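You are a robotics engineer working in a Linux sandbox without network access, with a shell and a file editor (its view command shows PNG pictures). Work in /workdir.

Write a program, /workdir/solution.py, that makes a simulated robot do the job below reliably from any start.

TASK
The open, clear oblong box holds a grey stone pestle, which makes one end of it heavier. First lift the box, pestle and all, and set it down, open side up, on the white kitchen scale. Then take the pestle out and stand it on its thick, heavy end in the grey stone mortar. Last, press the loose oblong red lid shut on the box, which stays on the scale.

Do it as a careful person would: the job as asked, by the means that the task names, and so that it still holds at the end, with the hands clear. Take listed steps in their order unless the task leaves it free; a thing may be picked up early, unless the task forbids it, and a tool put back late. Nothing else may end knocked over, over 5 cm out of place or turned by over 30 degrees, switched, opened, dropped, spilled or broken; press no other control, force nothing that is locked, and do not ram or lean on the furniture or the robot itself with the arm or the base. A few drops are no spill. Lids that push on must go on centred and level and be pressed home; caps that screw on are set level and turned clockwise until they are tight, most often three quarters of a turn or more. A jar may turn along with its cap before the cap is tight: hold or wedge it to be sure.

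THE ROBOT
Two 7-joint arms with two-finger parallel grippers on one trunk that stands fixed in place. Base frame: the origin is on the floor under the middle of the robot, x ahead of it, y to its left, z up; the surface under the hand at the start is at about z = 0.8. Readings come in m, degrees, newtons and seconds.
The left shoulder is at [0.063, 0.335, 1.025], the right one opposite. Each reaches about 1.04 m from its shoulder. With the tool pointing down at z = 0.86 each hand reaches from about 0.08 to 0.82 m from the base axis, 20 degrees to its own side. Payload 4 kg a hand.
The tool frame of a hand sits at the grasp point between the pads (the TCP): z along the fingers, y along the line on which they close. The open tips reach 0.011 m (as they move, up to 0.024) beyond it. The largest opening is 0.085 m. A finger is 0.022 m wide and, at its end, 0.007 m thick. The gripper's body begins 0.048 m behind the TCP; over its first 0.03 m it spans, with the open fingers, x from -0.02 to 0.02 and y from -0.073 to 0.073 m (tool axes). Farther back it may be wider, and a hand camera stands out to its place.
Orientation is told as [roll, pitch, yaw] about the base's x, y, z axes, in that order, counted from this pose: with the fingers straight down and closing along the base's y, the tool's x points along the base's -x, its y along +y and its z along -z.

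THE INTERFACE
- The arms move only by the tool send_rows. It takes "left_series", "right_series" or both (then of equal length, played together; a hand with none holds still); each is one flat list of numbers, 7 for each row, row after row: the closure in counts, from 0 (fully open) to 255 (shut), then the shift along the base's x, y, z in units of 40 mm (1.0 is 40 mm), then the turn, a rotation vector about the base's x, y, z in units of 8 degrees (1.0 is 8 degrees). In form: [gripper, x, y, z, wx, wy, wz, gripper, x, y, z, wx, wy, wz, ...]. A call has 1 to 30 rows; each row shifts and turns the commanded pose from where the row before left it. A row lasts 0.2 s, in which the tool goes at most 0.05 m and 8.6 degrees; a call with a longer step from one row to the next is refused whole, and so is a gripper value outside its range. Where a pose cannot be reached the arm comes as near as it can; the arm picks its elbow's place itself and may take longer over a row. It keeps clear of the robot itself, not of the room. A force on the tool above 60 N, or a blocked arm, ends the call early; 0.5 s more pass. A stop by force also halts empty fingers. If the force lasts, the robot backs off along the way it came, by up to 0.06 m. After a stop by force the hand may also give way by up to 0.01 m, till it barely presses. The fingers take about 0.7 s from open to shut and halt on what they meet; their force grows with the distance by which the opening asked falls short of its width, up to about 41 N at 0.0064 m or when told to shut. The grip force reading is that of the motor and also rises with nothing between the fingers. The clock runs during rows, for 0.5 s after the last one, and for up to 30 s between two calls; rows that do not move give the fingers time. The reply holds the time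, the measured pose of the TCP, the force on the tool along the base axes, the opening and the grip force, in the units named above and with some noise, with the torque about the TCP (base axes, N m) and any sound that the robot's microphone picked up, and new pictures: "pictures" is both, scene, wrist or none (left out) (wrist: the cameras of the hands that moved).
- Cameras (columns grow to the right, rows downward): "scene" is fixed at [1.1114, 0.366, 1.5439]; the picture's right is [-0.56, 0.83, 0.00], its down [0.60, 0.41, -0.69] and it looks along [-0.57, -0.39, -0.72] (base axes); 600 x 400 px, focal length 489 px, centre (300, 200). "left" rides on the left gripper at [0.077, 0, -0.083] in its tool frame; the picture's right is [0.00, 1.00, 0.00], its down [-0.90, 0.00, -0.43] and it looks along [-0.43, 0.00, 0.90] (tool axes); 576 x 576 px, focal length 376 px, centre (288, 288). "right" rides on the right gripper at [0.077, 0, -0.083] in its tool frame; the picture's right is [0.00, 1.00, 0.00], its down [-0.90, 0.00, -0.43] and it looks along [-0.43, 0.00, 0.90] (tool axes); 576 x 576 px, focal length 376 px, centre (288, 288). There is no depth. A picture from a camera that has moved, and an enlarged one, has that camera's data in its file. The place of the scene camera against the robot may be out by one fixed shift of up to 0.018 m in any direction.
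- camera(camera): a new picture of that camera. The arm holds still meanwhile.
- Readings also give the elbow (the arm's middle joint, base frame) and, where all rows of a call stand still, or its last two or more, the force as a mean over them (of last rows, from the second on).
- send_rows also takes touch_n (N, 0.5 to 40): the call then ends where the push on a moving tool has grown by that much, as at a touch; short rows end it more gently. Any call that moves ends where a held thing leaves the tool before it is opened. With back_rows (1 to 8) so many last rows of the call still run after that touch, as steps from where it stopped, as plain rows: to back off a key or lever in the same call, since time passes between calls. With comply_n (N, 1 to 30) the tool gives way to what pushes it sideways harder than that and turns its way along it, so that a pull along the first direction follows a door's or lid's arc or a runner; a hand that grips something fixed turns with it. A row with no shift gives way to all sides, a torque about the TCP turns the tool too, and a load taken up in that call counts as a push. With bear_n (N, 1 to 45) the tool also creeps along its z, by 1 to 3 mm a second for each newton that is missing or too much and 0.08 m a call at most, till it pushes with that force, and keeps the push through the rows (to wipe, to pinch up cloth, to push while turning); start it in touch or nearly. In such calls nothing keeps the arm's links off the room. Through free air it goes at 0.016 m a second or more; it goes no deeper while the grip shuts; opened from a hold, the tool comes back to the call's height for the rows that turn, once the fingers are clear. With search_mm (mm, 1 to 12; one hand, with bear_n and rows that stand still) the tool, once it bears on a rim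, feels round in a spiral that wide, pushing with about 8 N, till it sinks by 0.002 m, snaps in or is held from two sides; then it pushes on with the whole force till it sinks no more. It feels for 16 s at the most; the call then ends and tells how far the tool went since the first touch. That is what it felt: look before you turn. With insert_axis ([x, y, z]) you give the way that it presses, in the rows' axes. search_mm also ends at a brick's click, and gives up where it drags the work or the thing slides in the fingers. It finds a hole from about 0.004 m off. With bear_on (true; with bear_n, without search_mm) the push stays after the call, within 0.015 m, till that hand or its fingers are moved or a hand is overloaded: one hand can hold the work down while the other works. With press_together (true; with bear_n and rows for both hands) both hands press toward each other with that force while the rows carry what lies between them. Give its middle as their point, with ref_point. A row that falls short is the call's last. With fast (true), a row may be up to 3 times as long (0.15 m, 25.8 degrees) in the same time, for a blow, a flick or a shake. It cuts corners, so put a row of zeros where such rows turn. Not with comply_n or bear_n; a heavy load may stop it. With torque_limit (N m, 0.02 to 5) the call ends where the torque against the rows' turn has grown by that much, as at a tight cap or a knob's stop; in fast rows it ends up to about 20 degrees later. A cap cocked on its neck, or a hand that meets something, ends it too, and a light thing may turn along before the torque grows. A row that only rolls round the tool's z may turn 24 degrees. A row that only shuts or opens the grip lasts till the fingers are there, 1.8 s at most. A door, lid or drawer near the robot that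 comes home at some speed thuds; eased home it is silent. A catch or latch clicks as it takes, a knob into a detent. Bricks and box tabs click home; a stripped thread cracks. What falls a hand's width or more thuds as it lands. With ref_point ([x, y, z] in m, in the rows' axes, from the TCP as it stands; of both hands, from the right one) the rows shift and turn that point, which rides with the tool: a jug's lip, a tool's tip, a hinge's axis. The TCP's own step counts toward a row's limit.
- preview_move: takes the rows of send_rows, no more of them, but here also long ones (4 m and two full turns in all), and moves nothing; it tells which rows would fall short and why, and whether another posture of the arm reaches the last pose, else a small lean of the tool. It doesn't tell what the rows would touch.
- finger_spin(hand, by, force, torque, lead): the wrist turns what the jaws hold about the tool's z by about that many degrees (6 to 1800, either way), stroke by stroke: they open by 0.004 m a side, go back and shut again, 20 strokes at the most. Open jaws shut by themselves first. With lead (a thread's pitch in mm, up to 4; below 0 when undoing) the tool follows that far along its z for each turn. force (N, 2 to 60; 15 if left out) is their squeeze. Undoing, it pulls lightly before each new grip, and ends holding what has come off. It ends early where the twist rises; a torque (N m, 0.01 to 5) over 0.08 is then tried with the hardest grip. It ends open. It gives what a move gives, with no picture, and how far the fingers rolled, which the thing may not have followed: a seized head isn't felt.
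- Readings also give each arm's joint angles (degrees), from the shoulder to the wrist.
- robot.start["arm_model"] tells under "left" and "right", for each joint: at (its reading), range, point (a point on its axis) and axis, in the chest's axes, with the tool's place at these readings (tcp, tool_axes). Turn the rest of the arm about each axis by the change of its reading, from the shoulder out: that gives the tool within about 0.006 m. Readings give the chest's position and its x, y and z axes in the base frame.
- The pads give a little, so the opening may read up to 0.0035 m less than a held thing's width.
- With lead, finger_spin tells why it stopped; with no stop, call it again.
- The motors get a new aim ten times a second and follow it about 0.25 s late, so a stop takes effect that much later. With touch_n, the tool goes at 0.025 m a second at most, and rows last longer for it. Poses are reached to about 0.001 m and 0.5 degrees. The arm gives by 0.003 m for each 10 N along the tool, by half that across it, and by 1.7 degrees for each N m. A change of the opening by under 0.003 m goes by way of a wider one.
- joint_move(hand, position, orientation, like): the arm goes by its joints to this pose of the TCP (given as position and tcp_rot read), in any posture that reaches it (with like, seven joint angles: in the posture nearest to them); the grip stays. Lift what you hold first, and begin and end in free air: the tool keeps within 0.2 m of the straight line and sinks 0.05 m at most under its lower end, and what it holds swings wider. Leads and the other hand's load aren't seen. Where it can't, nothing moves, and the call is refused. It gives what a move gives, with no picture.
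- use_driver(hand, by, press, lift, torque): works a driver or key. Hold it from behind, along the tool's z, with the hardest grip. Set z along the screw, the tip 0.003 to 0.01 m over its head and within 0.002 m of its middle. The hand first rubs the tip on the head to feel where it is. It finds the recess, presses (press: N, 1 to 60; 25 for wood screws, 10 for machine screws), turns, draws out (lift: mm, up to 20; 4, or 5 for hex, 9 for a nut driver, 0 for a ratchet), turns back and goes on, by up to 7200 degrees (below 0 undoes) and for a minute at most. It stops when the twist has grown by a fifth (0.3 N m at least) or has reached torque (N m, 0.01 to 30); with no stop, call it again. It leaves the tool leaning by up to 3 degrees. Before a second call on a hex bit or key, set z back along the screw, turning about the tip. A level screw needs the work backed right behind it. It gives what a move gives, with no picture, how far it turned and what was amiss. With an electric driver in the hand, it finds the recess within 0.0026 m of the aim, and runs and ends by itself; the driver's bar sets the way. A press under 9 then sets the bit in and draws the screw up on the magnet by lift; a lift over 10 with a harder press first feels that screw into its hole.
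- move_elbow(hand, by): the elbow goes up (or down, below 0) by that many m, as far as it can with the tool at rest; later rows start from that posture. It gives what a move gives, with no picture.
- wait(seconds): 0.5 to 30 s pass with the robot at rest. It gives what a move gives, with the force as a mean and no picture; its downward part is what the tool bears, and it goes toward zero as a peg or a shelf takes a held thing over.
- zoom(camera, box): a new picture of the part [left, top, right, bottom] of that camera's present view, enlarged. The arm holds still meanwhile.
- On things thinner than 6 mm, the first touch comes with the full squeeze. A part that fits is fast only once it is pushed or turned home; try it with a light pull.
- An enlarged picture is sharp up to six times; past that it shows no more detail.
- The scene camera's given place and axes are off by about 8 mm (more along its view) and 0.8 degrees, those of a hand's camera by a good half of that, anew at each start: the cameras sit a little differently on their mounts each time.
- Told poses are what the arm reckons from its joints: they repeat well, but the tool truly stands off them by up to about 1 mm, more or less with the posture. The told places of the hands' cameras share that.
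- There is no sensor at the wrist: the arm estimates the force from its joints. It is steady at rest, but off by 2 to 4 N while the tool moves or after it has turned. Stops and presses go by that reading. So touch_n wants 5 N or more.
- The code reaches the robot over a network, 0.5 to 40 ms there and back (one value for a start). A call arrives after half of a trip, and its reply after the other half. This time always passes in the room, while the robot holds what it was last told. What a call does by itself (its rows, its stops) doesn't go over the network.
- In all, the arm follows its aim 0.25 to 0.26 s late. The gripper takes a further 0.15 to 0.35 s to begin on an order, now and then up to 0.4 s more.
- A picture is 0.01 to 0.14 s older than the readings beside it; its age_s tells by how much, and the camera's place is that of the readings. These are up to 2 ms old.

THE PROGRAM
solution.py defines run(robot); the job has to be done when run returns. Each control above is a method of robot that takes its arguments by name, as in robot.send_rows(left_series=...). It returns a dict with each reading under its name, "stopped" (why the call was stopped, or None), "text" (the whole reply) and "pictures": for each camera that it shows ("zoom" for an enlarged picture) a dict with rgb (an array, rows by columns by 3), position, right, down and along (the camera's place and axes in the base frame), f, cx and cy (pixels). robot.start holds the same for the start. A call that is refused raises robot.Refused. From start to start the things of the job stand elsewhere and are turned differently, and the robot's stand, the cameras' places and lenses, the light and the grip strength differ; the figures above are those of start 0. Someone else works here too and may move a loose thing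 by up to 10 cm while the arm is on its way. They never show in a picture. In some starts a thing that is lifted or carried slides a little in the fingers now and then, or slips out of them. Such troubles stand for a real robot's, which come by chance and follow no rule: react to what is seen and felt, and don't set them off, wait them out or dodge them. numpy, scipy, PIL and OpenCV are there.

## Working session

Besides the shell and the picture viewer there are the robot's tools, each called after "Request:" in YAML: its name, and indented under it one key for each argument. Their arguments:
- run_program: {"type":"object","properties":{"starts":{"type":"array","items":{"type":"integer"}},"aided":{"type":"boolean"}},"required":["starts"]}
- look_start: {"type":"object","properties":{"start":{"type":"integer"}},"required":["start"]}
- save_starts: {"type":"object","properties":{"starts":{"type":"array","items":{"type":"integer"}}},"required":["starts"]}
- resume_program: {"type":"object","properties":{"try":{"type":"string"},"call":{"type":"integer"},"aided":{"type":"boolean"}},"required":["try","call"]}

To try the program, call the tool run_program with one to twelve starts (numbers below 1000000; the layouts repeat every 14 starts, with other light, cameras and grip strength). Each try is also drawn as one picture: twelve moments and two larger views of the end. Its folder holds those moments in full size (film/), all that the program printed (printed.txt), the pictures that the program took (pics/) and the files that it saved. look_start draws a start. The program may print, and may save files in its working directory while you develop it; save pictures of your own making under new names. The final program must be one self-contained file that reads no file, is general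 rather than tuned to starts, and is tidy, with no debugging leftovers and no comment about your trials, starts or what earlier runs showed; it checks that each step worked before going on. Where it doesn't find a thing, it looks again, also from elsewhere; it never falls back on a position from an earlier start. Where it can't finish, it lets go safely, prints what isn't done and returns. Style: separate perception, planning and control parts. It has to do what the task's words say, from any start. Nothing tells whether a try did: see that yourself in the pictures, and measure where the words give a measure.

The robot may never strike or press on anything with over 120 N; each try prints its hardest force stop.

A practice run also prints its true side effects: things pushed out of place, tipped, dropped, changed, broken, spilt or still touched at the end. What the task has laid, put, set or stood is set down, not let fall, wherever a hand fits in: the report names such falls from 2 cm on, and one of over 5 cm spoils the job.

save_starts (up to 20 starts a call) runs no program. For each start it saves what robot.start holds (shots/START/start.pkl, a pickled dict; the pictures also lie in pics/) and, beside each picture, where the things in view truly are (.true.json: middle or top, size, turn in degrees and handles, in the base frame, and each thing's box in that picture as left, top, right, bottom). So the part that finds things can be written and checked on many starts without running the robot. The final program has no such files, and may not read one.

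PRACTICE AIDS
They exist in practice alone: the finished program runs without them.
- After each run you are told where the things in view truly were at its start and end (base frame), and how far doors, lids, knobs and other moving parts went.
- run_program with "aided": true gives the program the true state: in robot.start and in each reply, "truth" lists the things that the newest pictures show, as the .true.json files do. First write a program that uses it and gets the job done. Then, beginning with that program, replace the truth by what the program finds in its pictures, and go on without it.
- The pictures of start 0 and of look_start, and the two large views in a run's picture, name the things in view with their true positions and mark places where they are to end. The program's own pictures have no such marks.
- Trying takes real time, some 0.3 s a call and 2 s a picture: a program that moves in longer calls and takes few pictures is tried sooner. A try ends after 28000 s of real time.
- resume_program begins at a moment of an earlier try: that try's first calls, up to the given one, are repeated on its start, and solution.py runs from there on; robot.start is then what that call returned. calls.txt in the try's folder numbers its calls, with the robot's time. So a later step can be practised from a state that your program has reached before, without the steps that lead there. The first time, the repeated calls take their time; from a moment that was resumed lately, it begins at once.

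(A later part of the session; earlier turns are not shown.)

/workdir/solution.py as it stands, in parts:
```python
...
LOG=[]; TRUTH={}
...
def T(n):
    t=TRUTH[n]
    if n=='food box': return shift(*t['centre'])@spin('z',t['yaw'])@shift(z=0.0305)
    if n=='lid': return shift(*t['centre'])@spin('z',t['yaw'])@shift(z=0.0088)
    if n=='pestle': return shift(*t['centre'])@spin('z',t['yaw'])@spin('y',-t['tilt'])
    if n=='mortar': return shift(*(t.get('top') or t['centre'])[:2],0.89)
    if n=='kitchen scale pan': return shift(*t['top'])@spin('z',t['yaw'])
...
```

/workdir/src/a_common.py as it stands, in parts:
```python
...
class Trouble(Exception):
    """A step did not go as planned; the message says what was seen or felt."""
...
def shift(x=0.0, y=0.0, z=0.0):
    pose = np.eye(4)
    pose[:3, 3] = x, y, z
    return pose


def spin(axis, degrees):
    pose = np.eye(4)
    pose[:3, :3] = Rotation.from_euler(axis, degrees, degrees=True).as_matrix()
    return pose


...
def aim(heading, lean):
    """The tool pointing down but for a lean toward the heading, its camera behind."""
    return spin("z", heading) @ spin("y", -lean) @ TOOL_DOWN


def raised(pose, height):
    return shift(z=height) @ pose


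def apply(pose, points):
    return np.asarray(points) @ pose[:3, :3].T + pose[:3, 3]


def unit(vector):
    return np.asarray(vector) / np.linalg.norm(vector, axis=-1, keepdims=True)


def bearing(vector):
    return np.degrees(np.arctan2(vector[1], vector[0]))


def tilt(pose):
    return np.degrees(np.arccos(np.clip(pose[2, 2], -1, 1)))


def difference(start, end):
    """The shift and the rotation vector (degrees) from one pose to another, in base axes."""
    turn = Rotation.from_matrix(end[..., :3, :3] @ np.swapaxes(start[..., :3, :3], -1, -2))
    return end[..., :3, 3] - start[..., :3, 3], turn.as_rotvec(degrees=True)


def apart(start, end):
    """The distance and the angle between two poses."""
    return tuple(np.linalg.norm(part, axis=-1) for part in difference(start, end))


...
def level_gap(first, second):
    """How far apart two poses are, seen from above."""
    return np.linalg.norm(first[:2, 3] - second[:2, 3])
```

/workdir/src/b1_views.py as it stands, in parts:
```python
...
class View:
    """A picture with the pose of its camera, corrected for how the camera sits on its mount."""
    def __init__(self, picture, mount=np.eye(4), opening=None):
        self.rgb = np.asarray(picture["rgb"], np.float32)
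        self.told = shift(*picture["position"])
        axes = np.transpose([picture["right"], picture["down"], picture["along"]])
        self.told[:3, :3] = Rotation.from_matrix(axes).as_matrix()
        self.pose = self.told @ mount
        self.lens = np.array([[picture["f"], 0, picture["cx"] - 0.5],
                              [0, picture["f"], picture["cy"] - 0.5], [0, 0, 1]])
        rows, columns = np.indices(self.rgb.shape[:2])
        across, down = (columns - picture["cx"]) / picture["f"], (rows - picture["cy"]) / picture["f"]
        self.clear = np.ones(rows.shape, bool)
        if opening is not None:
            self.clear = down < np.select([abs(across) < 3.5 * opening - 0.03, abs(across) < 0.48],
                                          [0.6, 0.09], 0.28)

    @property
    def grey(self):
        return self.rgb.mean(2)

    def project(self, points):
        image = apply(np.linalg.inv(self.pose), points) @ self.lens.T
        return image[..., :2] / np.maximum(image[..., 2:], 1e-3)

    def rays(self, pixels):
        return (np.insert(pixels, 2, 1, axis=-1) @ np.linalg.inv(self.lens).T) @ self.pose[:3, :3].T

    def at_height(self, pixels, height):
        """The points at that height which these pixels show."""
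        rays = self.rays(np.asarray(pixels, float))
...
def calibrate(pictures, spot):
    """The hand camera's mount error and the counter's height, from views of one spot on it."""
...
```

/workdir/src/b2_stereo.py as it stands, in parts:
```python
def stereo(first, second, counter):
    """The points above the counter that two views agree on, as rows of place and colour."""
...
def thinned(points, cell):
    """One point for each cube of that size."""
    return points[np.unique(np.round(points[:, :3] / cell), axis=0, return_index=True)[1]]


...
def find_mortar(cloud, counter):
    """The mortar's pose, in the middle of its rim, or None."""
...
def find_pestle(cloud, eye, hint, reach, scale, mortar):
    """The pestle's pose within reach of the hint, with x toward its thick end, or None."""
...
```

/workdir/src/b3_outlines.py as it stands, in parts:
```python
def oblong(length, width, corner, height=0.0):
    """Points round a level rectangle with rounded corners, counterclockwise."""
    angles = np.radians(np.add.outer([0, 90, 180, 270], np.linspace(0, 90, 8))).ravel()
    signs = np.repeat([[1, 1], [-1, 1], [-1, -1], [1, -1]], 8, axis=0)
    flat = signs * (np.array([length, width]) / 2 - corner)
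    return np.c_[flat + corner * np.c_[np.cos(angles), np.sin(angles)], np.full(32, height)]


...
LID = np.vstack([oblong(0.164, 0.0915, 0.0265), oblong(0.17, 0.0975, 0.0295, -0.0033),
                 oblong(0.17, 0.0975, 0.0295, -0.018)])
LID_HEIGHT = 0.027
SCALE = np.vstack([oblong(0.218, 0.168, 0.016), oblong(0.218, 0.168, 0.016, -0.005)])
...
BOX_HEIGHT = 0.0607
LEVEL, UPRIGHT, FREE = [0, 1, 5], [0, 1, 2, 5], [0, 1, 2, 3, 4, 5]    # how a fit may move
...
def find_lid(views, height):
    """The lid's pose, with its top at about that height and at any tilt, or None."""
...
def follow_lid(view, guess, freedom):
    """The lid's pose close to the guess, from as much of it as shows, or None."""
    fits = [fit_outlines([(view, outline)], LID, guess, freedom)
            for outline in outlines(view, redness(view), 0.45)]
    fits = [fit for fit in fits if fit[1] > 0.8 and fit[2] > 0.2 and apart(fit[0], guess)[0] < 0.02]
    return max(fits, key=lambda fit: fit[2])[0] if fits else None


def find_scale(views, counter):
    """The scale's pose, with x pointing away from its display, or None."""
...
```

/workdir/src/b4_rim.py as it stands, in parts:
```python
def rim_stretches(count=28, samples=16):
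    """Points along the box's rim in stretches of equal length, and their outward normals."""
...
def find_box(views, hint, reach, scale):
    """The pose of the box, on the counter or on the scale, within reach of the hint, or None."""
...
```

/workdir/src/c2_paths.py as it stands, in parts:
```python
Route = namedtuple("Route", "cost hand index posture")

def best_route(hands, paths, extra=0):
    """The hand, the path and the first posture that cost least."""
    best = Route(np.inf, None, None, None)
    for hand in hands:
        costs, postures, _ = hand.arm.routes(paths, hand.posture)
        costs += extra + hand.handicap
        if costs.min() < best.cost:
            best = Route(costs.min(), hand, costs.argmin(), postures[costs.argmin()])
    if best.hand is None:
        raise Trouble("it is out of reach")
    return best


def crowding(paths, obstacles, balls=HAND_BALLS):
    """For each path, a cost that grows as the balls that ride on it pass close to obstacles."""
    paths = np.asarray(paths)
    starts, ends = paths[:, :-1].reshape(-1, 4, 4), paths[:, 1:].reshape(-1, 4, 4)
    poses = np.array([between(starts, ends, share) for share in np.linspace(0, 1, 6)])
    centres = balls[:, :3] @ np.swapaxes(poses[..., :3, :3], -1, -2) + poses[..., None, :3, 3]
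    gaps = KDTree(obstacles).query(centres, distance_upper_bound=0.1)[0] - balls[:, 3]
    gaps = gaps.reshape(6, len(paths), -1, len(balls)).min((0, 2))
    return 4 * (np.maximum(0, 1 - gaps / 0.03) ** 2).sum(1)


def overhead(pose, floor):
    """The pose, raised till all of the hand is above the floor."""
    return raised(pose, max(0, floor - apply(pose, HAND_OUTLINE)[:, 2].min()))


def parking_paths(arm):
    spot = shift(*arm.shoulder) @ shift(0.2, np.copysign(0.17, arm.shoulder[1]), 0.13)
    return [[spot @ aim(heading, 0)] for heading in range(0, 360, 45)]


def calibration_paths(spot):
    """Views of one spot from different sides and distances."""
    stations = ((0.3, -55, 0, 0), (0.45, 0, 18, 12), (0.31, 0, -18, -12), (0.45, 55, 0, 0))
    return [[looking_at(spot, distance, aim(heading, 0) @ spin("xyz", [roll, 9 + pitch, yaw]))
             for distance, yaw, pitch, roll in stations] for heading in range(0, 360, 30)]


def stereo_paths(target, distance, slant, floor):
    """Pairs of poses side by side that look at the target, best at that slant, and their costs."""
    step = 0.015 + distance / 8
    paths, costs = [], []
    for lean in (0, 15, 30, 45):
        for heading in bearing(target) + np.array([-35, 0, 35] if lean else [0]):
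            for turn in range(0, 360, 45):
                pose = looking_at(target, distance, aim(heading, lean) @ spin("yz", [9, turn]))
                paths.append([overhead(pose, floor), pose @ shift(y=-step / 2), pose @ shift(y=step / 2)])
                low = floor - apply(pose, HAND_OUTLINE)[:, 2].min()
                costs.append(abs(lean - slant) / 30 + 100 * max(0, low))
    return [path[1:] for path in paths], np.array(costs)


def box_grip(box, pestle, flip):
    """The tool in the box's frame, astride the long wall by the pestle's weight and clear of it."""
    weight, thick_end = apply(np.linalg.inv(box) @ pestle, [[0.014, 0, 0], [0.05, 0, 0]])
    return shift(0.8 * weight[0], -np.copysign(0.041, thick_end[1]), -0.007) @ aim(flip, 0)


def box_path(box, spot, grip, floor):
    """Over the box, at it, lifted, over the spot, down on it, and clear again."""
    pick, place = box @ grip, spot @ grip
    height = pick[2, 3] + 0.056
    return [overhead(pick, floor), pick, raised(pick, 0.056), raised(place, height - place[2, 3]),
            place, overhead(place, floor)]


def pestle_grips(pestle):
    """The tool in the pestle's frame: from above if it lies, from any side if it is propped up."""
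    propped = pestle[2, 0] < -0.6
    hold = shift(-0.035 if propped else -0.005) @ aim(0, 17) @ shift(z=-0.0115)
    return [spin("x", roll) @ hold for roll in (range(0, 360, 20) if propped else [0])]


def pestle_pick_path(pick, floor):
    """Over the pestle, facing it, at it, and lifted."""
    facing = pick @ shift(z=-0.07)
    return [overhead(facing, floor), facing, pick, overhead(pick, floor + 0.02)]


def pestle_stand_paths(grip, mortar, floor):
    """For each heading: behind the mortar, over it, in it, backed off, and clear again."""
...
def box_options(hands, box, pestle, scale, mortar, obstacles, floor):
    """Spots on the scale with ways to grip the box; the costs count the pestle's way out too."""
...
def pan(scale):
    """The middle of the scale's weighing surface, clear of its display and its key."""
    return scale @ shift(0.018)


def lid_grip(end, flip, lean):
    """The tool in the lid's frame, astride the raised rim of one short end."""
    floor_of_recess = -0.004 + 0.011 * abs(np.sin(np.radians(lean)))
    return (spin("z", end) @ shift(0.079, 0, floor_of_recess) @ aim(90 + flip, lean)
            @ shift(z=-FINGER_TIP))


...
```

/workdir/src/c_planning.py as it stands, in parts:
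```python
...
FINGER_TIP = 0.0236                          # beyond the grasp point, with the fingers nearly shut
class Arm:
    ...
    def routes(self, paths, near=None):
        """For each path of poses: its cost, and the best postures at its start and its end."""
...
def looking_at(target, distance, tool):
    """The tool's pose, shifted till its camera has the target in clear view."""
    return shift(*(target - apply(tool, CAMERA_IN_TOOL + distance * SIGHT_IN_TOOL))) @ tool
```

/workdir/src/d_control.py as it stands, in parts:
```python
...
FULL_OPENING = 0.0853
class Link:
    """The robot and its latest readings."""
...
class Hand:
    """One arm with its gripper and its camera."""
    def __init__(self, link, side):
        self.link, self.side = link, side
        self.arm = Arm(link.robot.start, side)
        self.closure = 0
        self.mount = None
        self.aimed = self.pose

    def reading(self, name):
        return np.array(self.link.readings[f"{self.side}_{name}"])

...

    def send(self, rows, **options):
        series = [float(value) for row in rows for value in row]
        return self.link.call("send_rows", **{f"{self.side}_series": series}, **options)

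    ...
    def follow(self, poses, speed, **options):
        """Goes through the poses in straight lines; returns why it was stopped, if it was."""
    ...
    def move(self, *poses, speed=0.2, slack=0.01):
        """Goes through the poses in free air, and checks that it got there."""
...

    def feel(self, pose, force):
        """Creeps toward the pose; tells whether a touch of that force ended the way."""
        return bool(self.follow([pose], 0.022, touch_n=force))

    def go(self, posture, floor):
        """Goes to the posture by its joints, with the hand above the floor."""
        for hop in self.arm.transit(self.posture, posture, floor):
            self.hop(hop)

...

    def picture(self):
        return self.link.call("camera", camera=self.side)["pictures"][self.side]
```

View /workdir/tmp/a.png

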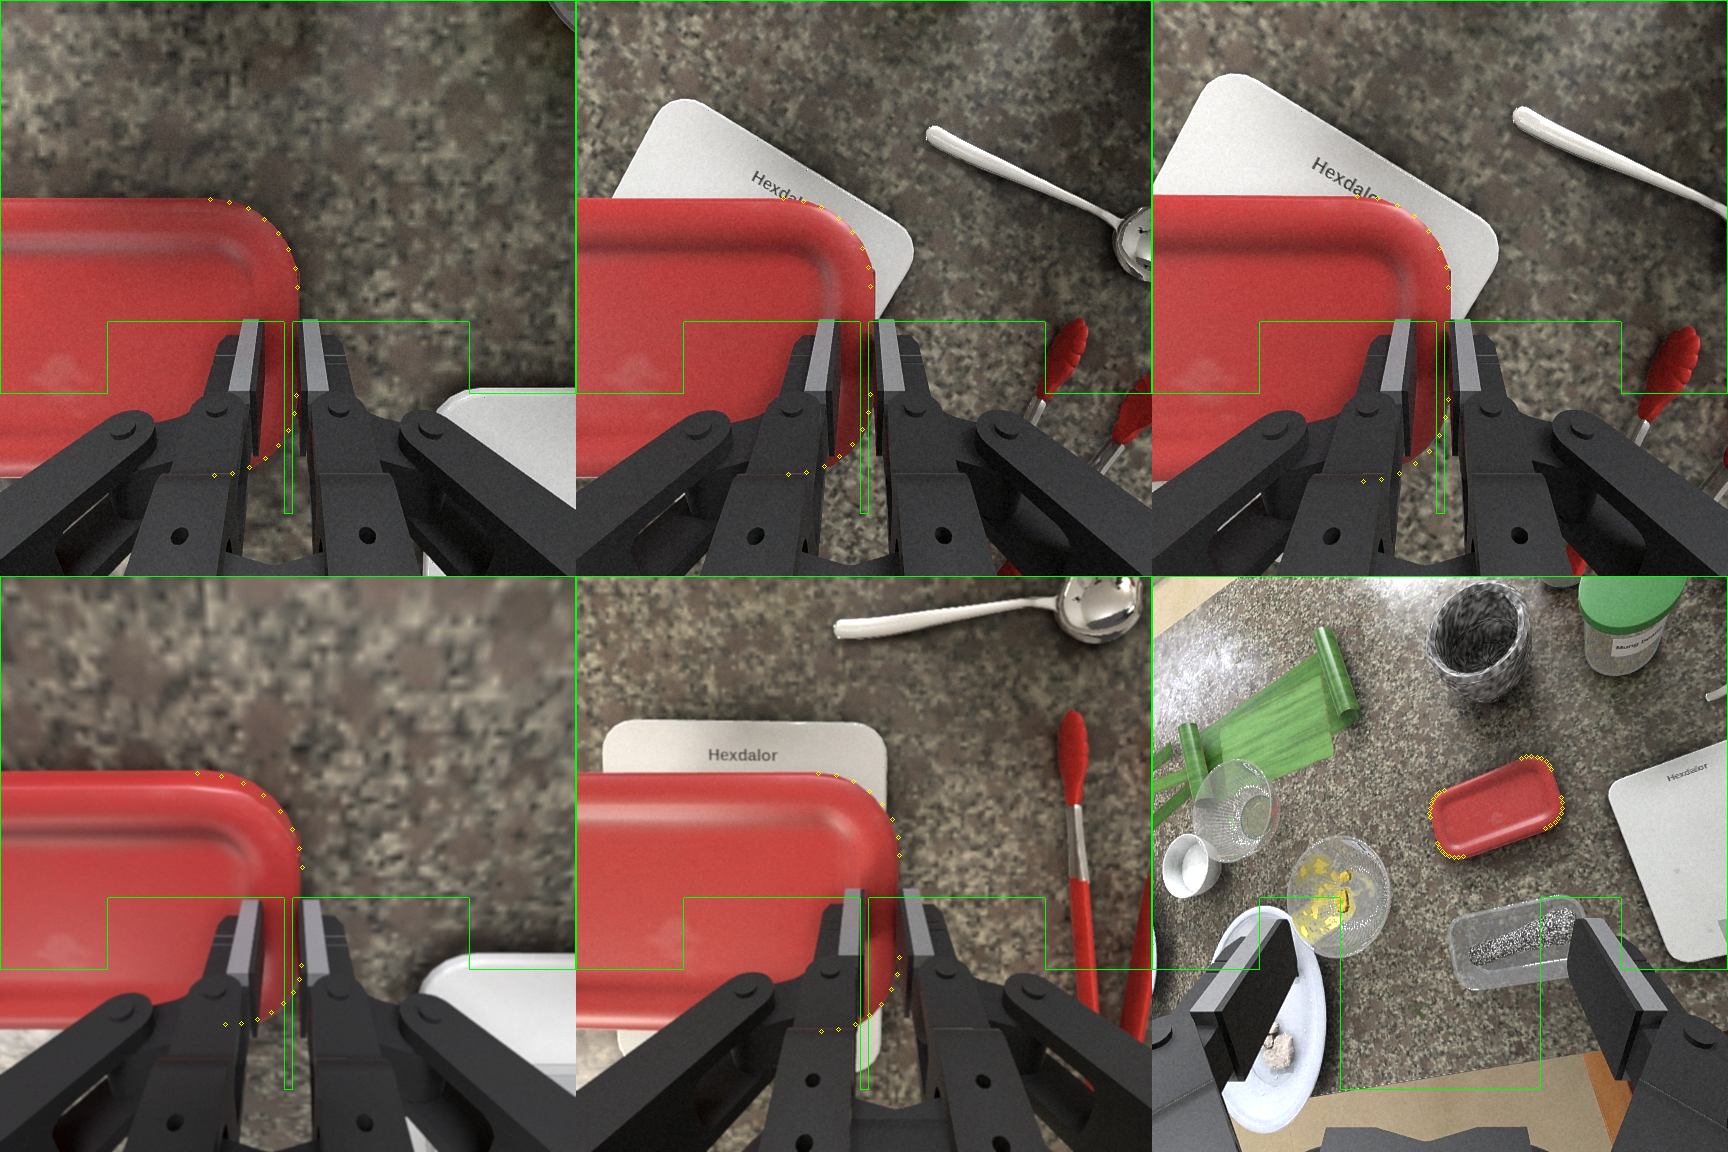

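```bash
cd /workdir && python3 - <<'E'
s=open('src/b3_outlines.py').read()
s=s.replace("fit[2] > 0.2 and","fit[2] > 0.08 and")
s=s.replace("oblong(0.17, 0.0975, 0.0295, -0.018)])","oblong(0.17, 0.0975, 0.0295, -0.018), oblong(0.1712, 0.048, 0.001, -0.008)])")
s=s.replace("LID_HEIGHT = 0.027","LID_HEIGHT, LID_ON_RIM, LID_RECESS = 0.027, 0.0085, 0.004")
open('src/b3_outlines.py','w').write(s)
s=open('src/b1_views.py').read()
s=s.replace("[0.6, 0.09], 0.28)","[0.6, 0.06], 0.25)").replace("3.5 * opening - 0.03","3.5 * opening - 0.045")
open('src/b1_views.py','w').write(s)

s=open('src/c2_paths.py').read()
a=s.index('def stereo_paths('); b=s.index('def box_grip(')
s=s[:a]+'''def stereo_paths(target, distance, slant, floor):
    """Pairs of poses side by side that look at the target, best at that slant, and their costs."""
    step = shift(y=0.0075 + distance / 16)
    paths, costs = [], []
    for lean in (0, 15, 30, 45):
        for heading in bearing(target) + np.array([-35, 0, 35] if lean else [0]):
            for turn in range(0, 360, 45):
                pose = looking_at(target, distance, aim(heading, lean) @ spin("yz", [9, turn]))
                pose = overhead(pose, floor)
                paths.append([pose @ np.linalg.inv(step), pose @ step])
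                costs.append(abs(lean - slant) / 30 + 20 * apart(pose, looking_at(target, distance, pose))[0])
    return paths, np.array(costs)


'''+s[b:]
a=s.index('def lid_grip(')
s=s[:a]+'''def lid_options():
    """Ways to hold the lid, astride the raised rim of a short end, with the cost of each."""
    grips, costs = [], []
    for lean in (0, -10, 10, -20, 20, -30):
        depth = LID_RECESS - 0.011 * abs(np.sin(np.radians(lean)))
        for end in (0, 180):
            for heading in (90, 270):
                grips.append(spin("z", end) @ shift(0.079, 0, -depth) @ aim(heading, lean)
                             @ shift(z=-FINGER_TIP))
                costs.append(abs(lean) / 15 + abs(lean + 9) / 40)
    return grips, np.array(costs)


def lid_path(lid, seat, grip, floor):
    """Over the seat, viewing it, viewing the lid, at it, lifted, over the seat, and on it."""
    pick, place = lid @ grip, seat @ grip
    rise = max(lid[2, 3], seat[2, 3]) + 0.025
    see_seat, see_lid = looking_at(seat[:3, 3], 0.22, place), looking_at(lid[:3, 3], 0.22, pick)
    return [overhead(see_seat, floor), see_seat, see_lid, pick, raised(pick, rise - lid[2, 3]),
            raised(place, rise - seat[2, 3]), place]


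def lid_balls(grip):
    """Balls at the corners of the held lid, in the tool's frame."""
    corners = apply(np.linalg.inv(grip), oblong(0.15, 0.078, 0, -0.015)[::8])
    return np.insert(corners, 3, 0.012, axis=1)


def nudge_paths(lid, floor):
    """Pushes with shut fingers on the side of a cocked lid that hangs low."""
    sides = [(spin("z", turn), half) for turn, half in ((0, 0.0856), (90, 0.049), (180, 0.0856), (270, 0.049))]
    turn, half = min(sides, key=lambda side: (lid @ side[0])[2, 0])
    edge = lid @ turn @ shift(half + 0.007, 0, -0.012)
    level = shift(*edge[:3, 3]) @ spin("z", bearing(edge[:3, 0]))
    paths = []
    for heading in (90, 270):
        for lean in (0, -15, 15):
            start, end = (level @ shift(out) @ aim(heading, lean) @ shift(z=-FINGER_TIP)
                          for out in (0.008, -0.005))
            paths.append([overhead(start, floor), start, end])
    return paths


def press_paths(lid, floor):
    """Down onto the middle of the lid with shut fingers."""
    spot = shift(*lid[:3, 3]) @ shift(z=FINGER_TIP - LID_RECESS)
    poses = [spot @ aim(heading, 0) for heading in range(0, 360, 45)]
    return [[overhead(pose, floor), pose] for pose in poses]
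'''
open('src/c2_paths.py','w').write(s)

s=open('src/d_control.py').read()
s=s.replace('''        self.mount = None
        self.aimed = self.pose
''','''        self.mount = None
        self.parked = False
        self.aimed = self.pose
''')
s=s.replace('''    def send(self, rows''','''    @property
    def handicap(self):
        """What it costs to turn to this hand."""
        return 0.3 * self.parked + 0.3 * (self.mount is None)

    def send(self, rows''')
s=s.replace('''    def feel(self''','''    def settle(self):
        """Takes up what the tool stands off the pose that it was sent to."""
        self.move(self.aimed @ np.linalg.inv(self.pose) @ self.aimed)

    def feel(self''')
s=s.replace('''    def go(self, posture, floor):
        """Goes to the posture by its joints, with the hand above the floor."""
''','''    def rise(self, floor):
        """Goes straight up till all of the hand is above the floor."""
        goal = overhead(self.aimed, floor)
        if apart(goal, self.aimed)[0] > 0.005 and self.follow([goal], 0.15):
            self.move(goal, speed=0.1, slack=0.05)

    def go(self, posture, floor):
        """Goes to the posture by its joints, with the hand above the floor."""
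        self.rise(floor)
''')
a=s.index('    def picture(self)')
s=s[:a]+'''    def picture(self):
        self.link.call("wait", seconds=0.5)
        return self.link.call("camera", camera=self.side)["pictures"][self.side]

    def view(self):
        return View(self.picture(), self.mount, self.width)
'''
open('src/d_control.py','w').write(s)
E
cat > src/e1_workplace.py <<'E'


Sight = namedtuple("Sight", "views cloud target time")


class Workplace:
    """What the robot has seen of the counter, and the looks that keep that up to date."""

    def __init__(self, robot):
        self.link = Link(robot)
        self.hands = [Hand(self.link, side) for side in ("left", "right")]
        self.counter = 0.8
        self.middle = np.array([0.6, 0.0, self.counter])
        self.things = {}
        self.haunts = []
        self.clutter = np.empty((0, 3))
        self.sight = None

    @property
    def floor(self):
        """The height above which a hand moves freely."""
        return self.counter + 0.2

    def obstacles(self, *names):
        """Points on the tall clutter that was seen, and on these things of the job."""
        points = self.clutter
        for haunt in self.haunts:
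            points = points[np.linalg.norm(points[:, :2] - haunt[:2, 3], axis=1) > 0.1]
        shapes = {"box": rim_stretches()[0][:, ::4].reshape(-1, 3),
                  "mortar": oblong(0.125, 0.125, 0.0625),
                  "pestle": np.outer(np.linspace(-0.085, 0.085, 18), [1, 0, 0])}
        return np.vstack([points] + [apply(self.things[name], shapes[name]) for name in names])

    def park(self, hand):
        if not hand.parked:
            hand.go(best_route([hand], parking_paths(hand.arm)).posture, self.floor)
            hand.parked = True

    def take_up(self, route):
        """Gets the other hand out of the way and this one to the start of its route."""
        for other in self.hands:
            if other is not route.hand:
                self.park(other)
        route.hand.parked = False
        route.hand.go(route.posture, self.floor)
        return route.hand

    def glance(self):
        """Notes where the fixed camera shows the lid and the scale, roughly."""
        for _ in range(2):
            views = [View(self.link.call("camera", camera="scene")["pictures"]["scene"])]
            found = {"lid": find_lid(views, self.counter + LID_HEIGHT),
                     "scale": find_scale(views, self.counter)}
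            self.things.update({name: pose for name, pose in found.items() if pose is not None})
            if self.things:
                self.middle[:2] = next(iter(self.things.values()))[:2, 3]
                return
            for hand in self.hands:
                self.park(hand)

    def check_camera(self, hand):
        """Finds out, once, how the hand's camera sits on its mount."""
        outward = (self.middle - hand.arm.shoulder) * [1, 1, 0]
        for reach in (0.64, 0.72, 0.55):
            if hand.mount is not None:
                return
            spot = self.middle - unit(outward) * (np.linalg.norm(outward) - reach)
            try:
                paths = calibration_paths(spot)
                route = best_route([hand], paths)
                self.take_up(route).grip(FULL_OPENING)
                pictures = []
                for pose in paths[route.index]:
                    hand.move(pose)
                    pictures.append(hand.picture())
                hand.mount, self.counter = calibrate(pictures, spot)
            except Trouble as trouble:
                print(f"Checking the {hand.side} camera: {trouble}")
        if hand.mount is None:
            raise Trouble(f"the {hand.side} camera could not be checked")

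    def look(self, target, distance, slant=0):
        """Two views of the target from side by side, and the points that they show."""
        last = self.sight
        if (last and last.time == self.link.readings["time"]
                and np.linalg.norm(last.target - np.r_[target, distance]) < 0.04):
            return last
        paths, costs = stereo_paths(target, distance, slant, self.floor)
        route = best_route(self.hands, paths, costs, fresh_camera=2)
        if route.hand.mount is None:
            self.check_camera(route.hand)
            route = best_route([route.hand], paths, costs)
        hand = self.take_up(route)
        if hand.closure:
            hand.grip(FULL_OPENING)
        views = [hand.view()]
        hand.move(paths[route.index][1], slack=0.03)
        views.append(hand.view())
        cloud = stereo(*views, self.counter)
        self.clutter = thinned(np.vstack([self.clutter, cloud[cloud[:, 2] > self.counter + 0.05, :3]]), 0.005)
        self.sight = Sight(views, cloud, np.r_[target, distance], self.link.readings["time"])
        return self.sight

    def recognise(self, name, sight, hint, reach):
        if name == "scale":
            return find_scale(sight.views, self.counter)
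        if name == "lid":
            return find_lid(sight.views, max(hint[2, 3], self.counter + LID_HEIGHT))
        if name == "mortar":
            return find_mortar(sight.cloud, self.counter)
        if name == "box":
            return find_box(sight.views, hint, reach, self.things["scale"])
        return find_pestle(sight.cloud, sight.views[0].pose[:3, 3], hint, reach,
                           self.things["scale"], find_mortar(sight.cloud, self.counter))

    def search(self, name):
        """Looks from high up where the thing was last seen, then all round that place."""
        centre = self.things[name][:3, 3] if name in self.things else self.middle
        turns = bearing(centre) + np.array([0, -60, 60, -120, 120, 180])
        for spot in [centre] + [apply(shift(*centre) @ spin("z", turn), [0.2, 0, 0]) for turn in turns]:
            try:
                pose = self.recognise(name, self.look(spot, 0.52), shift(*spot), 0.28)
            except Trouble as trouble:
                print(f"Looking for the {name}: {trouble}")
                continue
            if pose is not None:
                self.things[name] = pose
                return
        raise Trouble(f"the {name} is nowhere in sight")

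    def locate(self, name):
        """The thing's pose, from a close look; it is searched for if it is not where it was."""
        for slant in (0, 15, 30):
            if name not in self.things:
                self.search(name)
            hint = self.things[name]
            steep = name == "mortar" or name == "pestle" and hint[2, 0] < -0.6
            pose = self.recognise(name, self.look(hint[:3, 3], 0.31, 35 if steep else slant), hint, 0.11)
            if pose is None:
                self.search(name)
                continue
            self.things[name] = pose
            self.haunts.append(pose)
            if level_gap(pose, hint) < 0.06:
                return pose
        raise Trouble(f"the {name} does not show clearly")
E
cat > src/e2_job.py <<'E'


def check_hold(hand, name, thinnest, thickest):
    if not thinnest < hand.width < thickest:
        raise Trouble(f"the {name} is not firmly in the fingers (opening {hand.width:.4f} m)")


def put_back(hand, path, posture=None):
    """Lowers what the hand still holds to where it was picked up; path is (at it, lifted)."""
    pick, lifted = path
    if hand.width > 0.004:
        if level_gap(hand.pose, pick) > 0.015:
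            hand.move(raised(hand.aimed, max(0, lifted[2, 3] - hand.aimed[2, 3])), slack=0.03)
            if posture is not None:
                hand.go(posture, 0)
            hand.move(lifted, speed=0.12)
        hand.feel(pick, 9)
    hand.grip(hand.width + 0.016)


class Job:
    """The steps of the job. Each looks first, and returns True if it sees that it is done."""

    def __init__(self, robot):
        self.place = Workplace(robot)
        self.things = self.place.things
        self.lid_home = None
        self.nudges = 0
        self.pressed = False

    def get_bearings(self):
        self.place.glance()
        self.place.locate("scale")
        self.place.locate("mortar")
        return True

    def box_onto_scale(self):
        place = self.place
        box = place.locate("box")
        self.things["pestle"] = self.things.get("pestle", box)
        pestle = place.locate("pestle")
        if on_scale(box, self.things["scale"]):
            return True
        scale = place.locate("scale")
        options, costs = box_options(place.hands, box, pestle, scale, self.things["mortar"],
                                     place.obstacles("mortar"), place.floor)
        paths = [box_path(box, spot, box_grip(box, pestle, flip), place.floor) for spot, flip in options]
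        route = best_route(place.hands, paths, costs + crowding(paths, place.obstacles("mortar")))
        place.check_camera(route.hand)
        hand = place.take_up(route)
        spot, flip = options[route.index]
        grip = box_grip(box, pestle, flip)

        hand.move(looking_at(box[:3, 3], 0.24, box @ grip), slack=0.03)
        seen = find_box([hand.view()], box, 0.02, scale)
        if seen is None or level_gap(seen, box) > 0.01:
            raise Trouble("the box is not where it was")
        _, pick, lifted, over, down, _ = box_path(like(seen, box), spot, grip, place.floor)
        hand.grip(0.022)
        hand.move(raised(pick, 0.055))
        if hand.feel(pick, 8) and apart(hand.pose, pick)[0] > 0.01:
            raise Trouble("the fingers met something on their way down the box's wall")
        try:
            hand.grip(0)
            check_hold(hand, "box", 0.004, 0.012)
            hand.move(lifted, speed=0.1)
            check_hold(hand, "box", 0.004, 0.0082)
            hand.move(over, speed=0.15)
            hand.feel(raised(down, -0.002), 14)
        except Trouble:
            put_back(hand, (pick, lifted))
            raise
        hand.grip(0.022)
        self.things.update(box=spot, pestle=spot @ np.linalg.inv(box) @ pestle)
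        return False

    def pestle_into_mortar(self):
        place = self.place
        mortar, pestle = place.locate("mortar"), place.locate("pestle")
        if stands_in(pestle, mortar):
            return True
        grips = pestle_grips(pestle)
        picks = [pestle_pick_path(pestle @ grip, place.floor) for grip in grips]
        stands = pestle_stand_paths(grips[0], mortar, place.floor)
        obstacles = place.obstacles("mortar")
        stand_costs = crowding(stands, obstacles)
        route = best_route(place.hands, picks, crowding(picks, obstacles), then=(stands, stand_costs))
        hand = place.take_up(route)
        _, facing, pick, lifted = picks[route.index]
        hand.grip(0.043)
        hand.move(facing, pick @ shift(z=-0.035))
        if hand.feel(pick, 8) and apart(hand.pose, pick)[0] > 0.008:
            hand.move(facing)
            raise Trouble("the fingers met something on their way to the pestle")
        posture = None
        try:
            hand.grip(0)
            check_hold(hand, "pestle", 0.015, 0.04)
            hand.move(lifted, speed=0.15)
            check_hold(hand, "pestle", 0.015, 0.04)
            posture = hand.posture
            route = best_route([hand], stands, stand_costs)
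            hand.go(route.posture, place.floor)
            check_hold(hand, "pestle", 0.015, 0.04)
            _, over, down, _, _ = stands[route.index]
            hand.move(over, speed=0.12)
            touched = hand.feel(raised(down, -0.012), 9)
            check_hold(hand, "pestle", 0.015, 0.04)
            if not touched or hand.pose[2, 3] > down[2, 3] + 0.035:
                raise Trouble("the pestle did not come down on the mortar's floor")
        except Trouble:
            put_back(hand, (pick, lifted), posture)
            raise
        hand.grip(hand.width + 0.008)
        hand.grip(0.055)
        self.things["pestle"] = down @ np.linalg.inv(grips[0])
        hand.move(hand.aimed @ shift(z=-0.09), speed=0.07, slack=0.03)
        return False

    def lid_onto_box(self):
        place = self.place
        lid, box = place.locate("lid"), self.things["box"]
        if seated(lid, box):
            return True
        if level_gap(lid, box) < 0.04 and lid[2, 3] > box[2, 3] - 0.01:
            if tilt(lid) > 2.5 and self.nudges < 2:
                self.nudges += 1
                self.nudge(lid)
            else:
                self.carry_lid(lid, self.lid_home, onto_box=False)
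            return False
        if self.lid_home is None:
            self.lid_home = levelled(lid, place.counter + LID_HEIGHT)
        self.nudges = 0
        self.carry_lid(lid, raised(place.locate("box"), LID_ON_RIM), onto_box=True)
        return False

    def carry_lid(self, lid, seat, onto_box):
        place = self.place
        lying = tilt(lid) < 3 and abs(lid[2, 3] - place.counter - LID_HEIGHT) < 0.004
        if lying:
            lid = levelled(lid, place.counter + LID_HEIGHT)
        grips, costs = lid_options()
        options = [(grip, seat @ spin("z", turn)) for grip in grips for turn in (0, 180)]
        paths = [lid_path(lid, seat, grip, place.floor) for grip, seat in options]
        obstacles = place.obstacles("mortar", "pestle")
        costs = (np.repeat(costs, 2) + crowding(paths, place.obstacles("mortar", "pestle", "box"))
                 + [crowding([path[4:]], obstacles, lid_balls(grip))[0] + apart(path[4], path[5])[1] / 90
                    + 2 * apart(path[4], path[5])[0] for path, (grip, _) in zip(paths, options)])
        route = best_route(place.hands, paths, costs)
        place.check_camera(route.hand)
        hand = place.take_up(route)
        grip, seat = options[route.index]
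        see_seat, see_lid = paths[route.index][1:3]

        if onto_box:
            views = []
            for step in (-0.015, 0.015):
                hand.move(see_seat @ shift(y=step))
                views.append(hand.view())
            box = find_box(views, raised(seat, -LID_ON_RIM), 0.02, self.things["scale"])
            if box is None or level_gap(box, seat) > 0.01:
                raise Trouble("the box is not where it was")
            self.things["box"] = box
            seat = raised(like(box, seat), LID_ON_RIM)
        hand.grip(0.024)
        hand.move(see_lid)
        lid = follow_lid(hand.view(), lid, LEVEL)
        if lid is None:
            raise Trouble("the lid is not where it was")
        pick, lifted = lid_path(lid, seat, grip, place.floor)[3:5]
        hand.move(raised(pick, 0.014))
        hand.settle()
        hand.feel(raised(hand.aimed, -0.016), 6)
        try:
            hand.grip(0)
            check_hold(hand, "lid", 0.009, 0.015)
            held = follow_lid(hand.view(), lid, LEVEL)
            if held is None:
                raise Trouble("the lid does not show in the fingers")
            over, down = lid_path(held, seat, np.linalg.inv(held) @ hand.pose, place.floor)[5:]
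            hand.move(lifted, over)
            check_hold(hand, "lid", 0.009, 0.015)
            hand.settle()
            self.things["lid"] = seat
            hand.move(raised(hand.aimed, down[2, 3] - over[2, 3]), speed=0.04)
        except Trouble:
            put_back(hand, (pick, lifted))
            raise
        hand.grip(0.02)

    def nudge(self, lid):
        paths = nudge_paths(lid, self.place.floor)
        route = best_route(self.place.hands, paths, np.resize([0, 0.5, 0.5], len(paths)))
        hand = self.place.take_up(route)
        _, start, end = paths[route.index]
        hand.grip(0)
        hand.move(raised(start, 0.035))
        hand.feel(start, 6)
        hand.follow([end], 0.015)
        hand.move(start)

    def press_lid(self):
        place = self.place
        if not self.lid_onto_box():
            self.pressed = False
            return False
        lid = self.things["lid"]
        if self.pressed:
            if level_gap(lid, pan(self.things["scale"])) > 0.04:
                raise Trouble("the box has slid toward the scale's edge")
            return True
        paths = press_paths(lid, place.floor)
        route = best_route(place.hands, paths, crowding(paths, place.obstacles("mortar", "pestle")))
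        hand = place.take_up(route)
        touch = paths[route.index][1]
        hand.grip(0)
        hand.move(raised(touch, 0.012))
        self.pressed = hand.feel(raised(touch, -0.025), 38) and apart(hand.pose, touch)[0] < 0.012
        return False

    def achieve(self, step, attempts):
        """Repeats a step till it sees that it is done."""
        for _ in range(attempts):
            try:
                if step():
                    return True
            except Trouble as trouble:
                print(f"{step.__name__}: {trouble}")
        return False

    def withdraw(self):
        for hand in self.place.hands:
            try:
                hand.rise(self.place.floor)
            except Trouble as trouble:
                print(f"Withdrawing: {trouble}")


def run(robot):
    job = Job(robot)
    steps = [(job.get_bearings, 2, "finding the scale and the mortar"),
             (job.box_onto_scale, 7, "setting the box on the scale"),
             (job.pestle_into_mortar, 7, "standing the pestle in the mortar"),
             (job.press_lid, 16, "pressing the lid shut on the box")]
    while steps and job.achieve(*steps[0][:2]):
        steps.pop(0)
    job.withdraw()
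    print("Not done: " + "; ".join(step[2] for step in steps) if steps else "The job is done.")
E
python3 - <<'E'
s=open('/workdir/src/c2_paths.py').read()
a=s.index('def best_route('); b=s.index('def crowding(')
s=s[:a]+'''def best_route(hands, paths, extra=0, then=None, fresh_camera=0):
    """The hand, the path and the first posture that cost least.

    `then` holds paths and their costs, one of which the same hand has to take afterwards;
    `fresh_camera` is the cost of a hand whose camera is not checked yet.
    """
    best = Route(np.inf, None, None, None)
    for hand in hands:
        costs, postures, _ = hand.arm.routes(paths, hand.posture)
        costs += extra + hand.handicap + fresh_camera * (hand.mount is None)
        if then:
            costs += (hand.arm.routes(then[0])[0] + then[1]).min()
        if costs.min() < best.cost:
            best = Route(costs.min(), hand, costs.argmin(), postures[costs.argmin()])
    if best.hand is None:
        raise Trouble("it is out of reach")
    return best


'''+s[b:]
s+='''

def on_scale(box, scale):
    return level_gap(box, pan(scale)) < 0.025 and abs(box[2, 3] - scale[2, 3] - BOX_HEIGHT) < 0.005


def stands_in(pestle, mortar):
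    foot = apply(np.linalg.inv(mortar) @ pestle, [PESTLE_HALF, 0, 0])
    return pestle[2, 0] < -0.97 and np.linalg.norm(foot[:2]) < 0.035 and foot[2] < 0.015 - MORTAR_DEPTH


def seated(lid, box):
    return tilt(lid) < 2.5 and level_gap(lid, box) < 0.03 and abs(lid[2, 3] - box[2, 3] - LID_ON_RIM) < 0.003
'''
open('/workdir/src/c2_paths.py','w').write(s)
s=open('/workdir/src/a_common.py').read()
s+='''

def levelled(pose, height):
    return shift(*pose[:2, 3], height) @ spin("z", bearing(pose[:3, 0]))


def like(pose, other):
    """Of the two poses of an oblong thing that look the same, the one nearer to the other."""
    return pose @ spin("z", 180 * (pose[:3, 0] @ other[:3, 0] < 0))
'''
open('/workdir/src/a_common.py','w').write(s)
E
cat > src/dev_log.py <<'E'


import builtins, io, pickle, time, traceback
np.set_printoptions(linewidth=200, precision=4, suppress=True)
OUT=io.StringIO(); LOG=[]; TRUTH={}; NOW=[0,0]
def print(*a): OUT.write('%.0fs #%d '%tuple(NOW)+' '.join(map(str,a))+'\n')
_call=Link.call
def call(self,name,**a):
    r=_call(self,name,**a); NOW[0]=self.readings['time']; NOW[1]+=1
    for t in r.get('truth') or []: TRUTH[t['name']]=t
    if r.get('stopped'): print('   stop',name,r['stopped'][11:100])
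    return r
Link.call=call
def TT(n):
    t=TRUTH.get({'box':'food box','scale':'kitchen scale pan'}.get(n,n))
    if not t: return None
    if n=='box': return shift(*t['centre'])@spin('z',t['yaw'])@shift(z=0.0305)
    if n=='lid': return shift(*t['centre'])@spin('z',t['yaw'])@shift(z=0.0088)
    if n=='pestle': return shift(*t['centre'])@spin('z',t['yaw'])@spin('y',-t['tilt'])
    if n=='mortar': return shift(*(t.get('top') or t['centre'])[:2],0.89)
    if n=='scale': return shift(*t['top'])@spin('z',t['yaw']+90)@shift(-0.018)
def show(n,P):
    if P is None: return f'{n} NONE'
    s=f'{n} {P[:3,3]} yaw {bearing(P[:3,0]):.1f} tilt {tilt(P):.1f}'; T=TT(n)
    if T is not None: s+=f'  err {((P[:3,3]-T[:3,3])*1e3).round(1)} {(bearing(P[:3,0])-bearing(T[:3,0])+90)%180-90:.1f} true tilt {TRUTH.get({"box":"food box"}.get(n,n),{}).get("tilt")}'
    return s
_picture=Hand.picture
def picture(self):
    p=_picture(self); q=dict(p); q['rgb']=cv2.imencode('.png',p['rgb'])[1]
    LOG.append(dict(n=NOW[1],side=self.side,pic=q,truth=dict(TRUTH),pose=self.pose,width=self.width,mount=self.mount)); return p
Hand.picture=picture
def wrap(owner,name,after):
    f=owner[name] if isinstance(owner,dict) else getattr(owner,name)
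    def g(*a,**k):
        t0=time.process_time(); r=f(*a,**k); after(r,time.process_time()-t0,*a); return r
    g.__name__=name
    owner.__setitem__(name,g) if isinstance(owner,dict) else setattr(owner,name,g)
G=globals()
wrap(Workplace,'recognise',lambda r,t,s,n,sight,hint,reach:print('see',show(n,r),'far' if reach>0.2 else '','(%.1fs)'%t))
wrap(G,'calibrate',lambda r,t,*a:print('calibrate',(r[0][:3,3]*1e3).round(1),Rotation.from_matrix(r[0][:3,:3]).as_rotvec(degrees=True).round(2),round(r[1],4),'(%.1fs)'%t))
wrap(G,'follow_lid',lambda r,t,*a:print('follow',show('lid',r)))
wrap(G,'find_box',lambda r,t,v,h,reach,s:reach<0.05 and print('recheck',show('box',r)))
wrap(G,'best_route',lambda r,t,h,p,*a:print('  route',r.hand.side,'%d/%d cost %.2f (%.1fs)'%(r.index,len(p),r.cost,t)))
wrap(Hand,'feel',lambda r,t,h,p,f:print('  feel',f,r,((h.pose[:3,3]-p[:3,3])*1e3).round(1),'F',h.reading('wrist_force')))
wrap(Hand,'grip',lambda r,t,h,o:o==0 and print('  shut',h.width))
_settle=Hand.settle
def settle(self):
    goal=self.aimed; a=difference(goal,self.pose); _settle(self); b=difference(goal,self.pose)
    print('  settle',(a[0]*1e3).round(1),a[1].round(2),'->',(b[0]*1e3).round(1),b[1].round(2))
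Hand.settle=settle
for n in ('box_onto_scale','pestle_into_mortar','lid_onto_box','press_lid','nudge'): wrap(Job,n,lambda r,t,*a,n=n:print('STEP',n,r))
_run=run
def run(robot):
    for t in robot.start.get('truth') or []: TRUTH[t['name']]=t
    try: _run(robot)
    except Exception: traceback.print_exc(file=OUT); builtins.print('CRASH')
    pickle.dump(LOG,open('log.pkl','wb')); open('out.txt','w').write(OUT.getvalue()); builtins.print(OUT.getvalue().splitlines()[-1])
E
cat > build.sh <<'E'
#!/bin/sh
cd /workdir; cat src/a_common.py src/b[0-9]*.py src/c_planning.py src/c2_paths.py src/d_control.py src/e[0-9]*.py "$@" > solution.py; python3 -m py_compile solution.py; wc -l solution.py
E
chmod +x build.sh; ./build.sh src/dev_log.py; grep -n DEBUG solution.py; python3 -m pyflakes solution.py 2>&1 | head
```

```text
1483 solution.py
python3.13: No module named pyflakes
```

Request:
run_program:
  starts: [200]
  aided: true

```text
start 200: the program ran to its end; ended at 469 s after 274 calls; force stops 0; side effects: none; picture: runs/028_start200/film.png
truly, at the start (base frame, m): food box middle [0.717, 0.155, 0.83], turned -139.0 degrees; kitchen scale pan top [0.593, -0.055, 0.818], turned -135.0 degrees; pestle middle [0.717, 0.153, 0.843], turned -130.0 degrees; mortar top [0.994, -0.109, 0.824], turned 133.0 degrees; tongs middle [0.417, -0.184, 0.815], turned -43.0 degrees; kitchen scale tare button middle [0.48, -0.02, 0.819], slid to -0.0 (shut 0.0, open 0.002); soup spoon middle [0.605, -0.265, 0.809], turned -131.0 degrees; kitchen scale middle [0.58, -0.042, 0.809], turned -135.0 degrees; bean tub lid middle [0.781, -0.237, 0.897], turned -135.0 degrees; leaf shred middle [0.794, 0.319, 0.801]; leaf shred middle [0.8, 0.31, 0.801]; steel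 mixing bowl middle [0.693, -0.41, 0.845], turned -135.0 degrees; bean tub middle [0.781, -0.237, 0.85], turned -135.0 degrees
truly, at the end (base frame, m): food box middle [0.589, -0.054, 0.848], turned -74.0 degrees; kitchen scale pan top [0.593, -0.055, 0.818], turned -135.0 degrees; pestle middle [0.99, -0.109, 0.899], turned -4.0 degrees; mortar top [0.994, -0.109, 0.824], turned 133.0 degrees; dough lump middle [0.96, 0.501, 0.81]; dough piece middle [0.988, 0.498, 0.811]; dough piece middle [0.996, 0.48, 0.811]; oval platter middle [1.005, 0.455, 0.818], turned -150.0 degrees; plastic spoon middle [1.071, 0.48, 0.823], turned -174.0 degrees; untied leaf parcel middle [1.022, 0.368, 0.811]; untied leaf parcel middle [1.054, 0.398, 0.81]; bean paste lump middle [0.978, 0.241, 0.811]; glass paste bowl middle [0.959, 0.222, 0.832], turned -135.0 degrees; bean paste lump middle [0.991, 0.205, 0.812]; tie offcut middle [1.277, 0.599, 0.814]
truly, parts that move: kitchen scale tare button slides from 0 (shut) to 2 (open) mm: -0 at the start, -0 to -0 on the way, -0 at the end
469s #274 Not done: standing the pestle in the mortar; pressing the lid shut on the box
```

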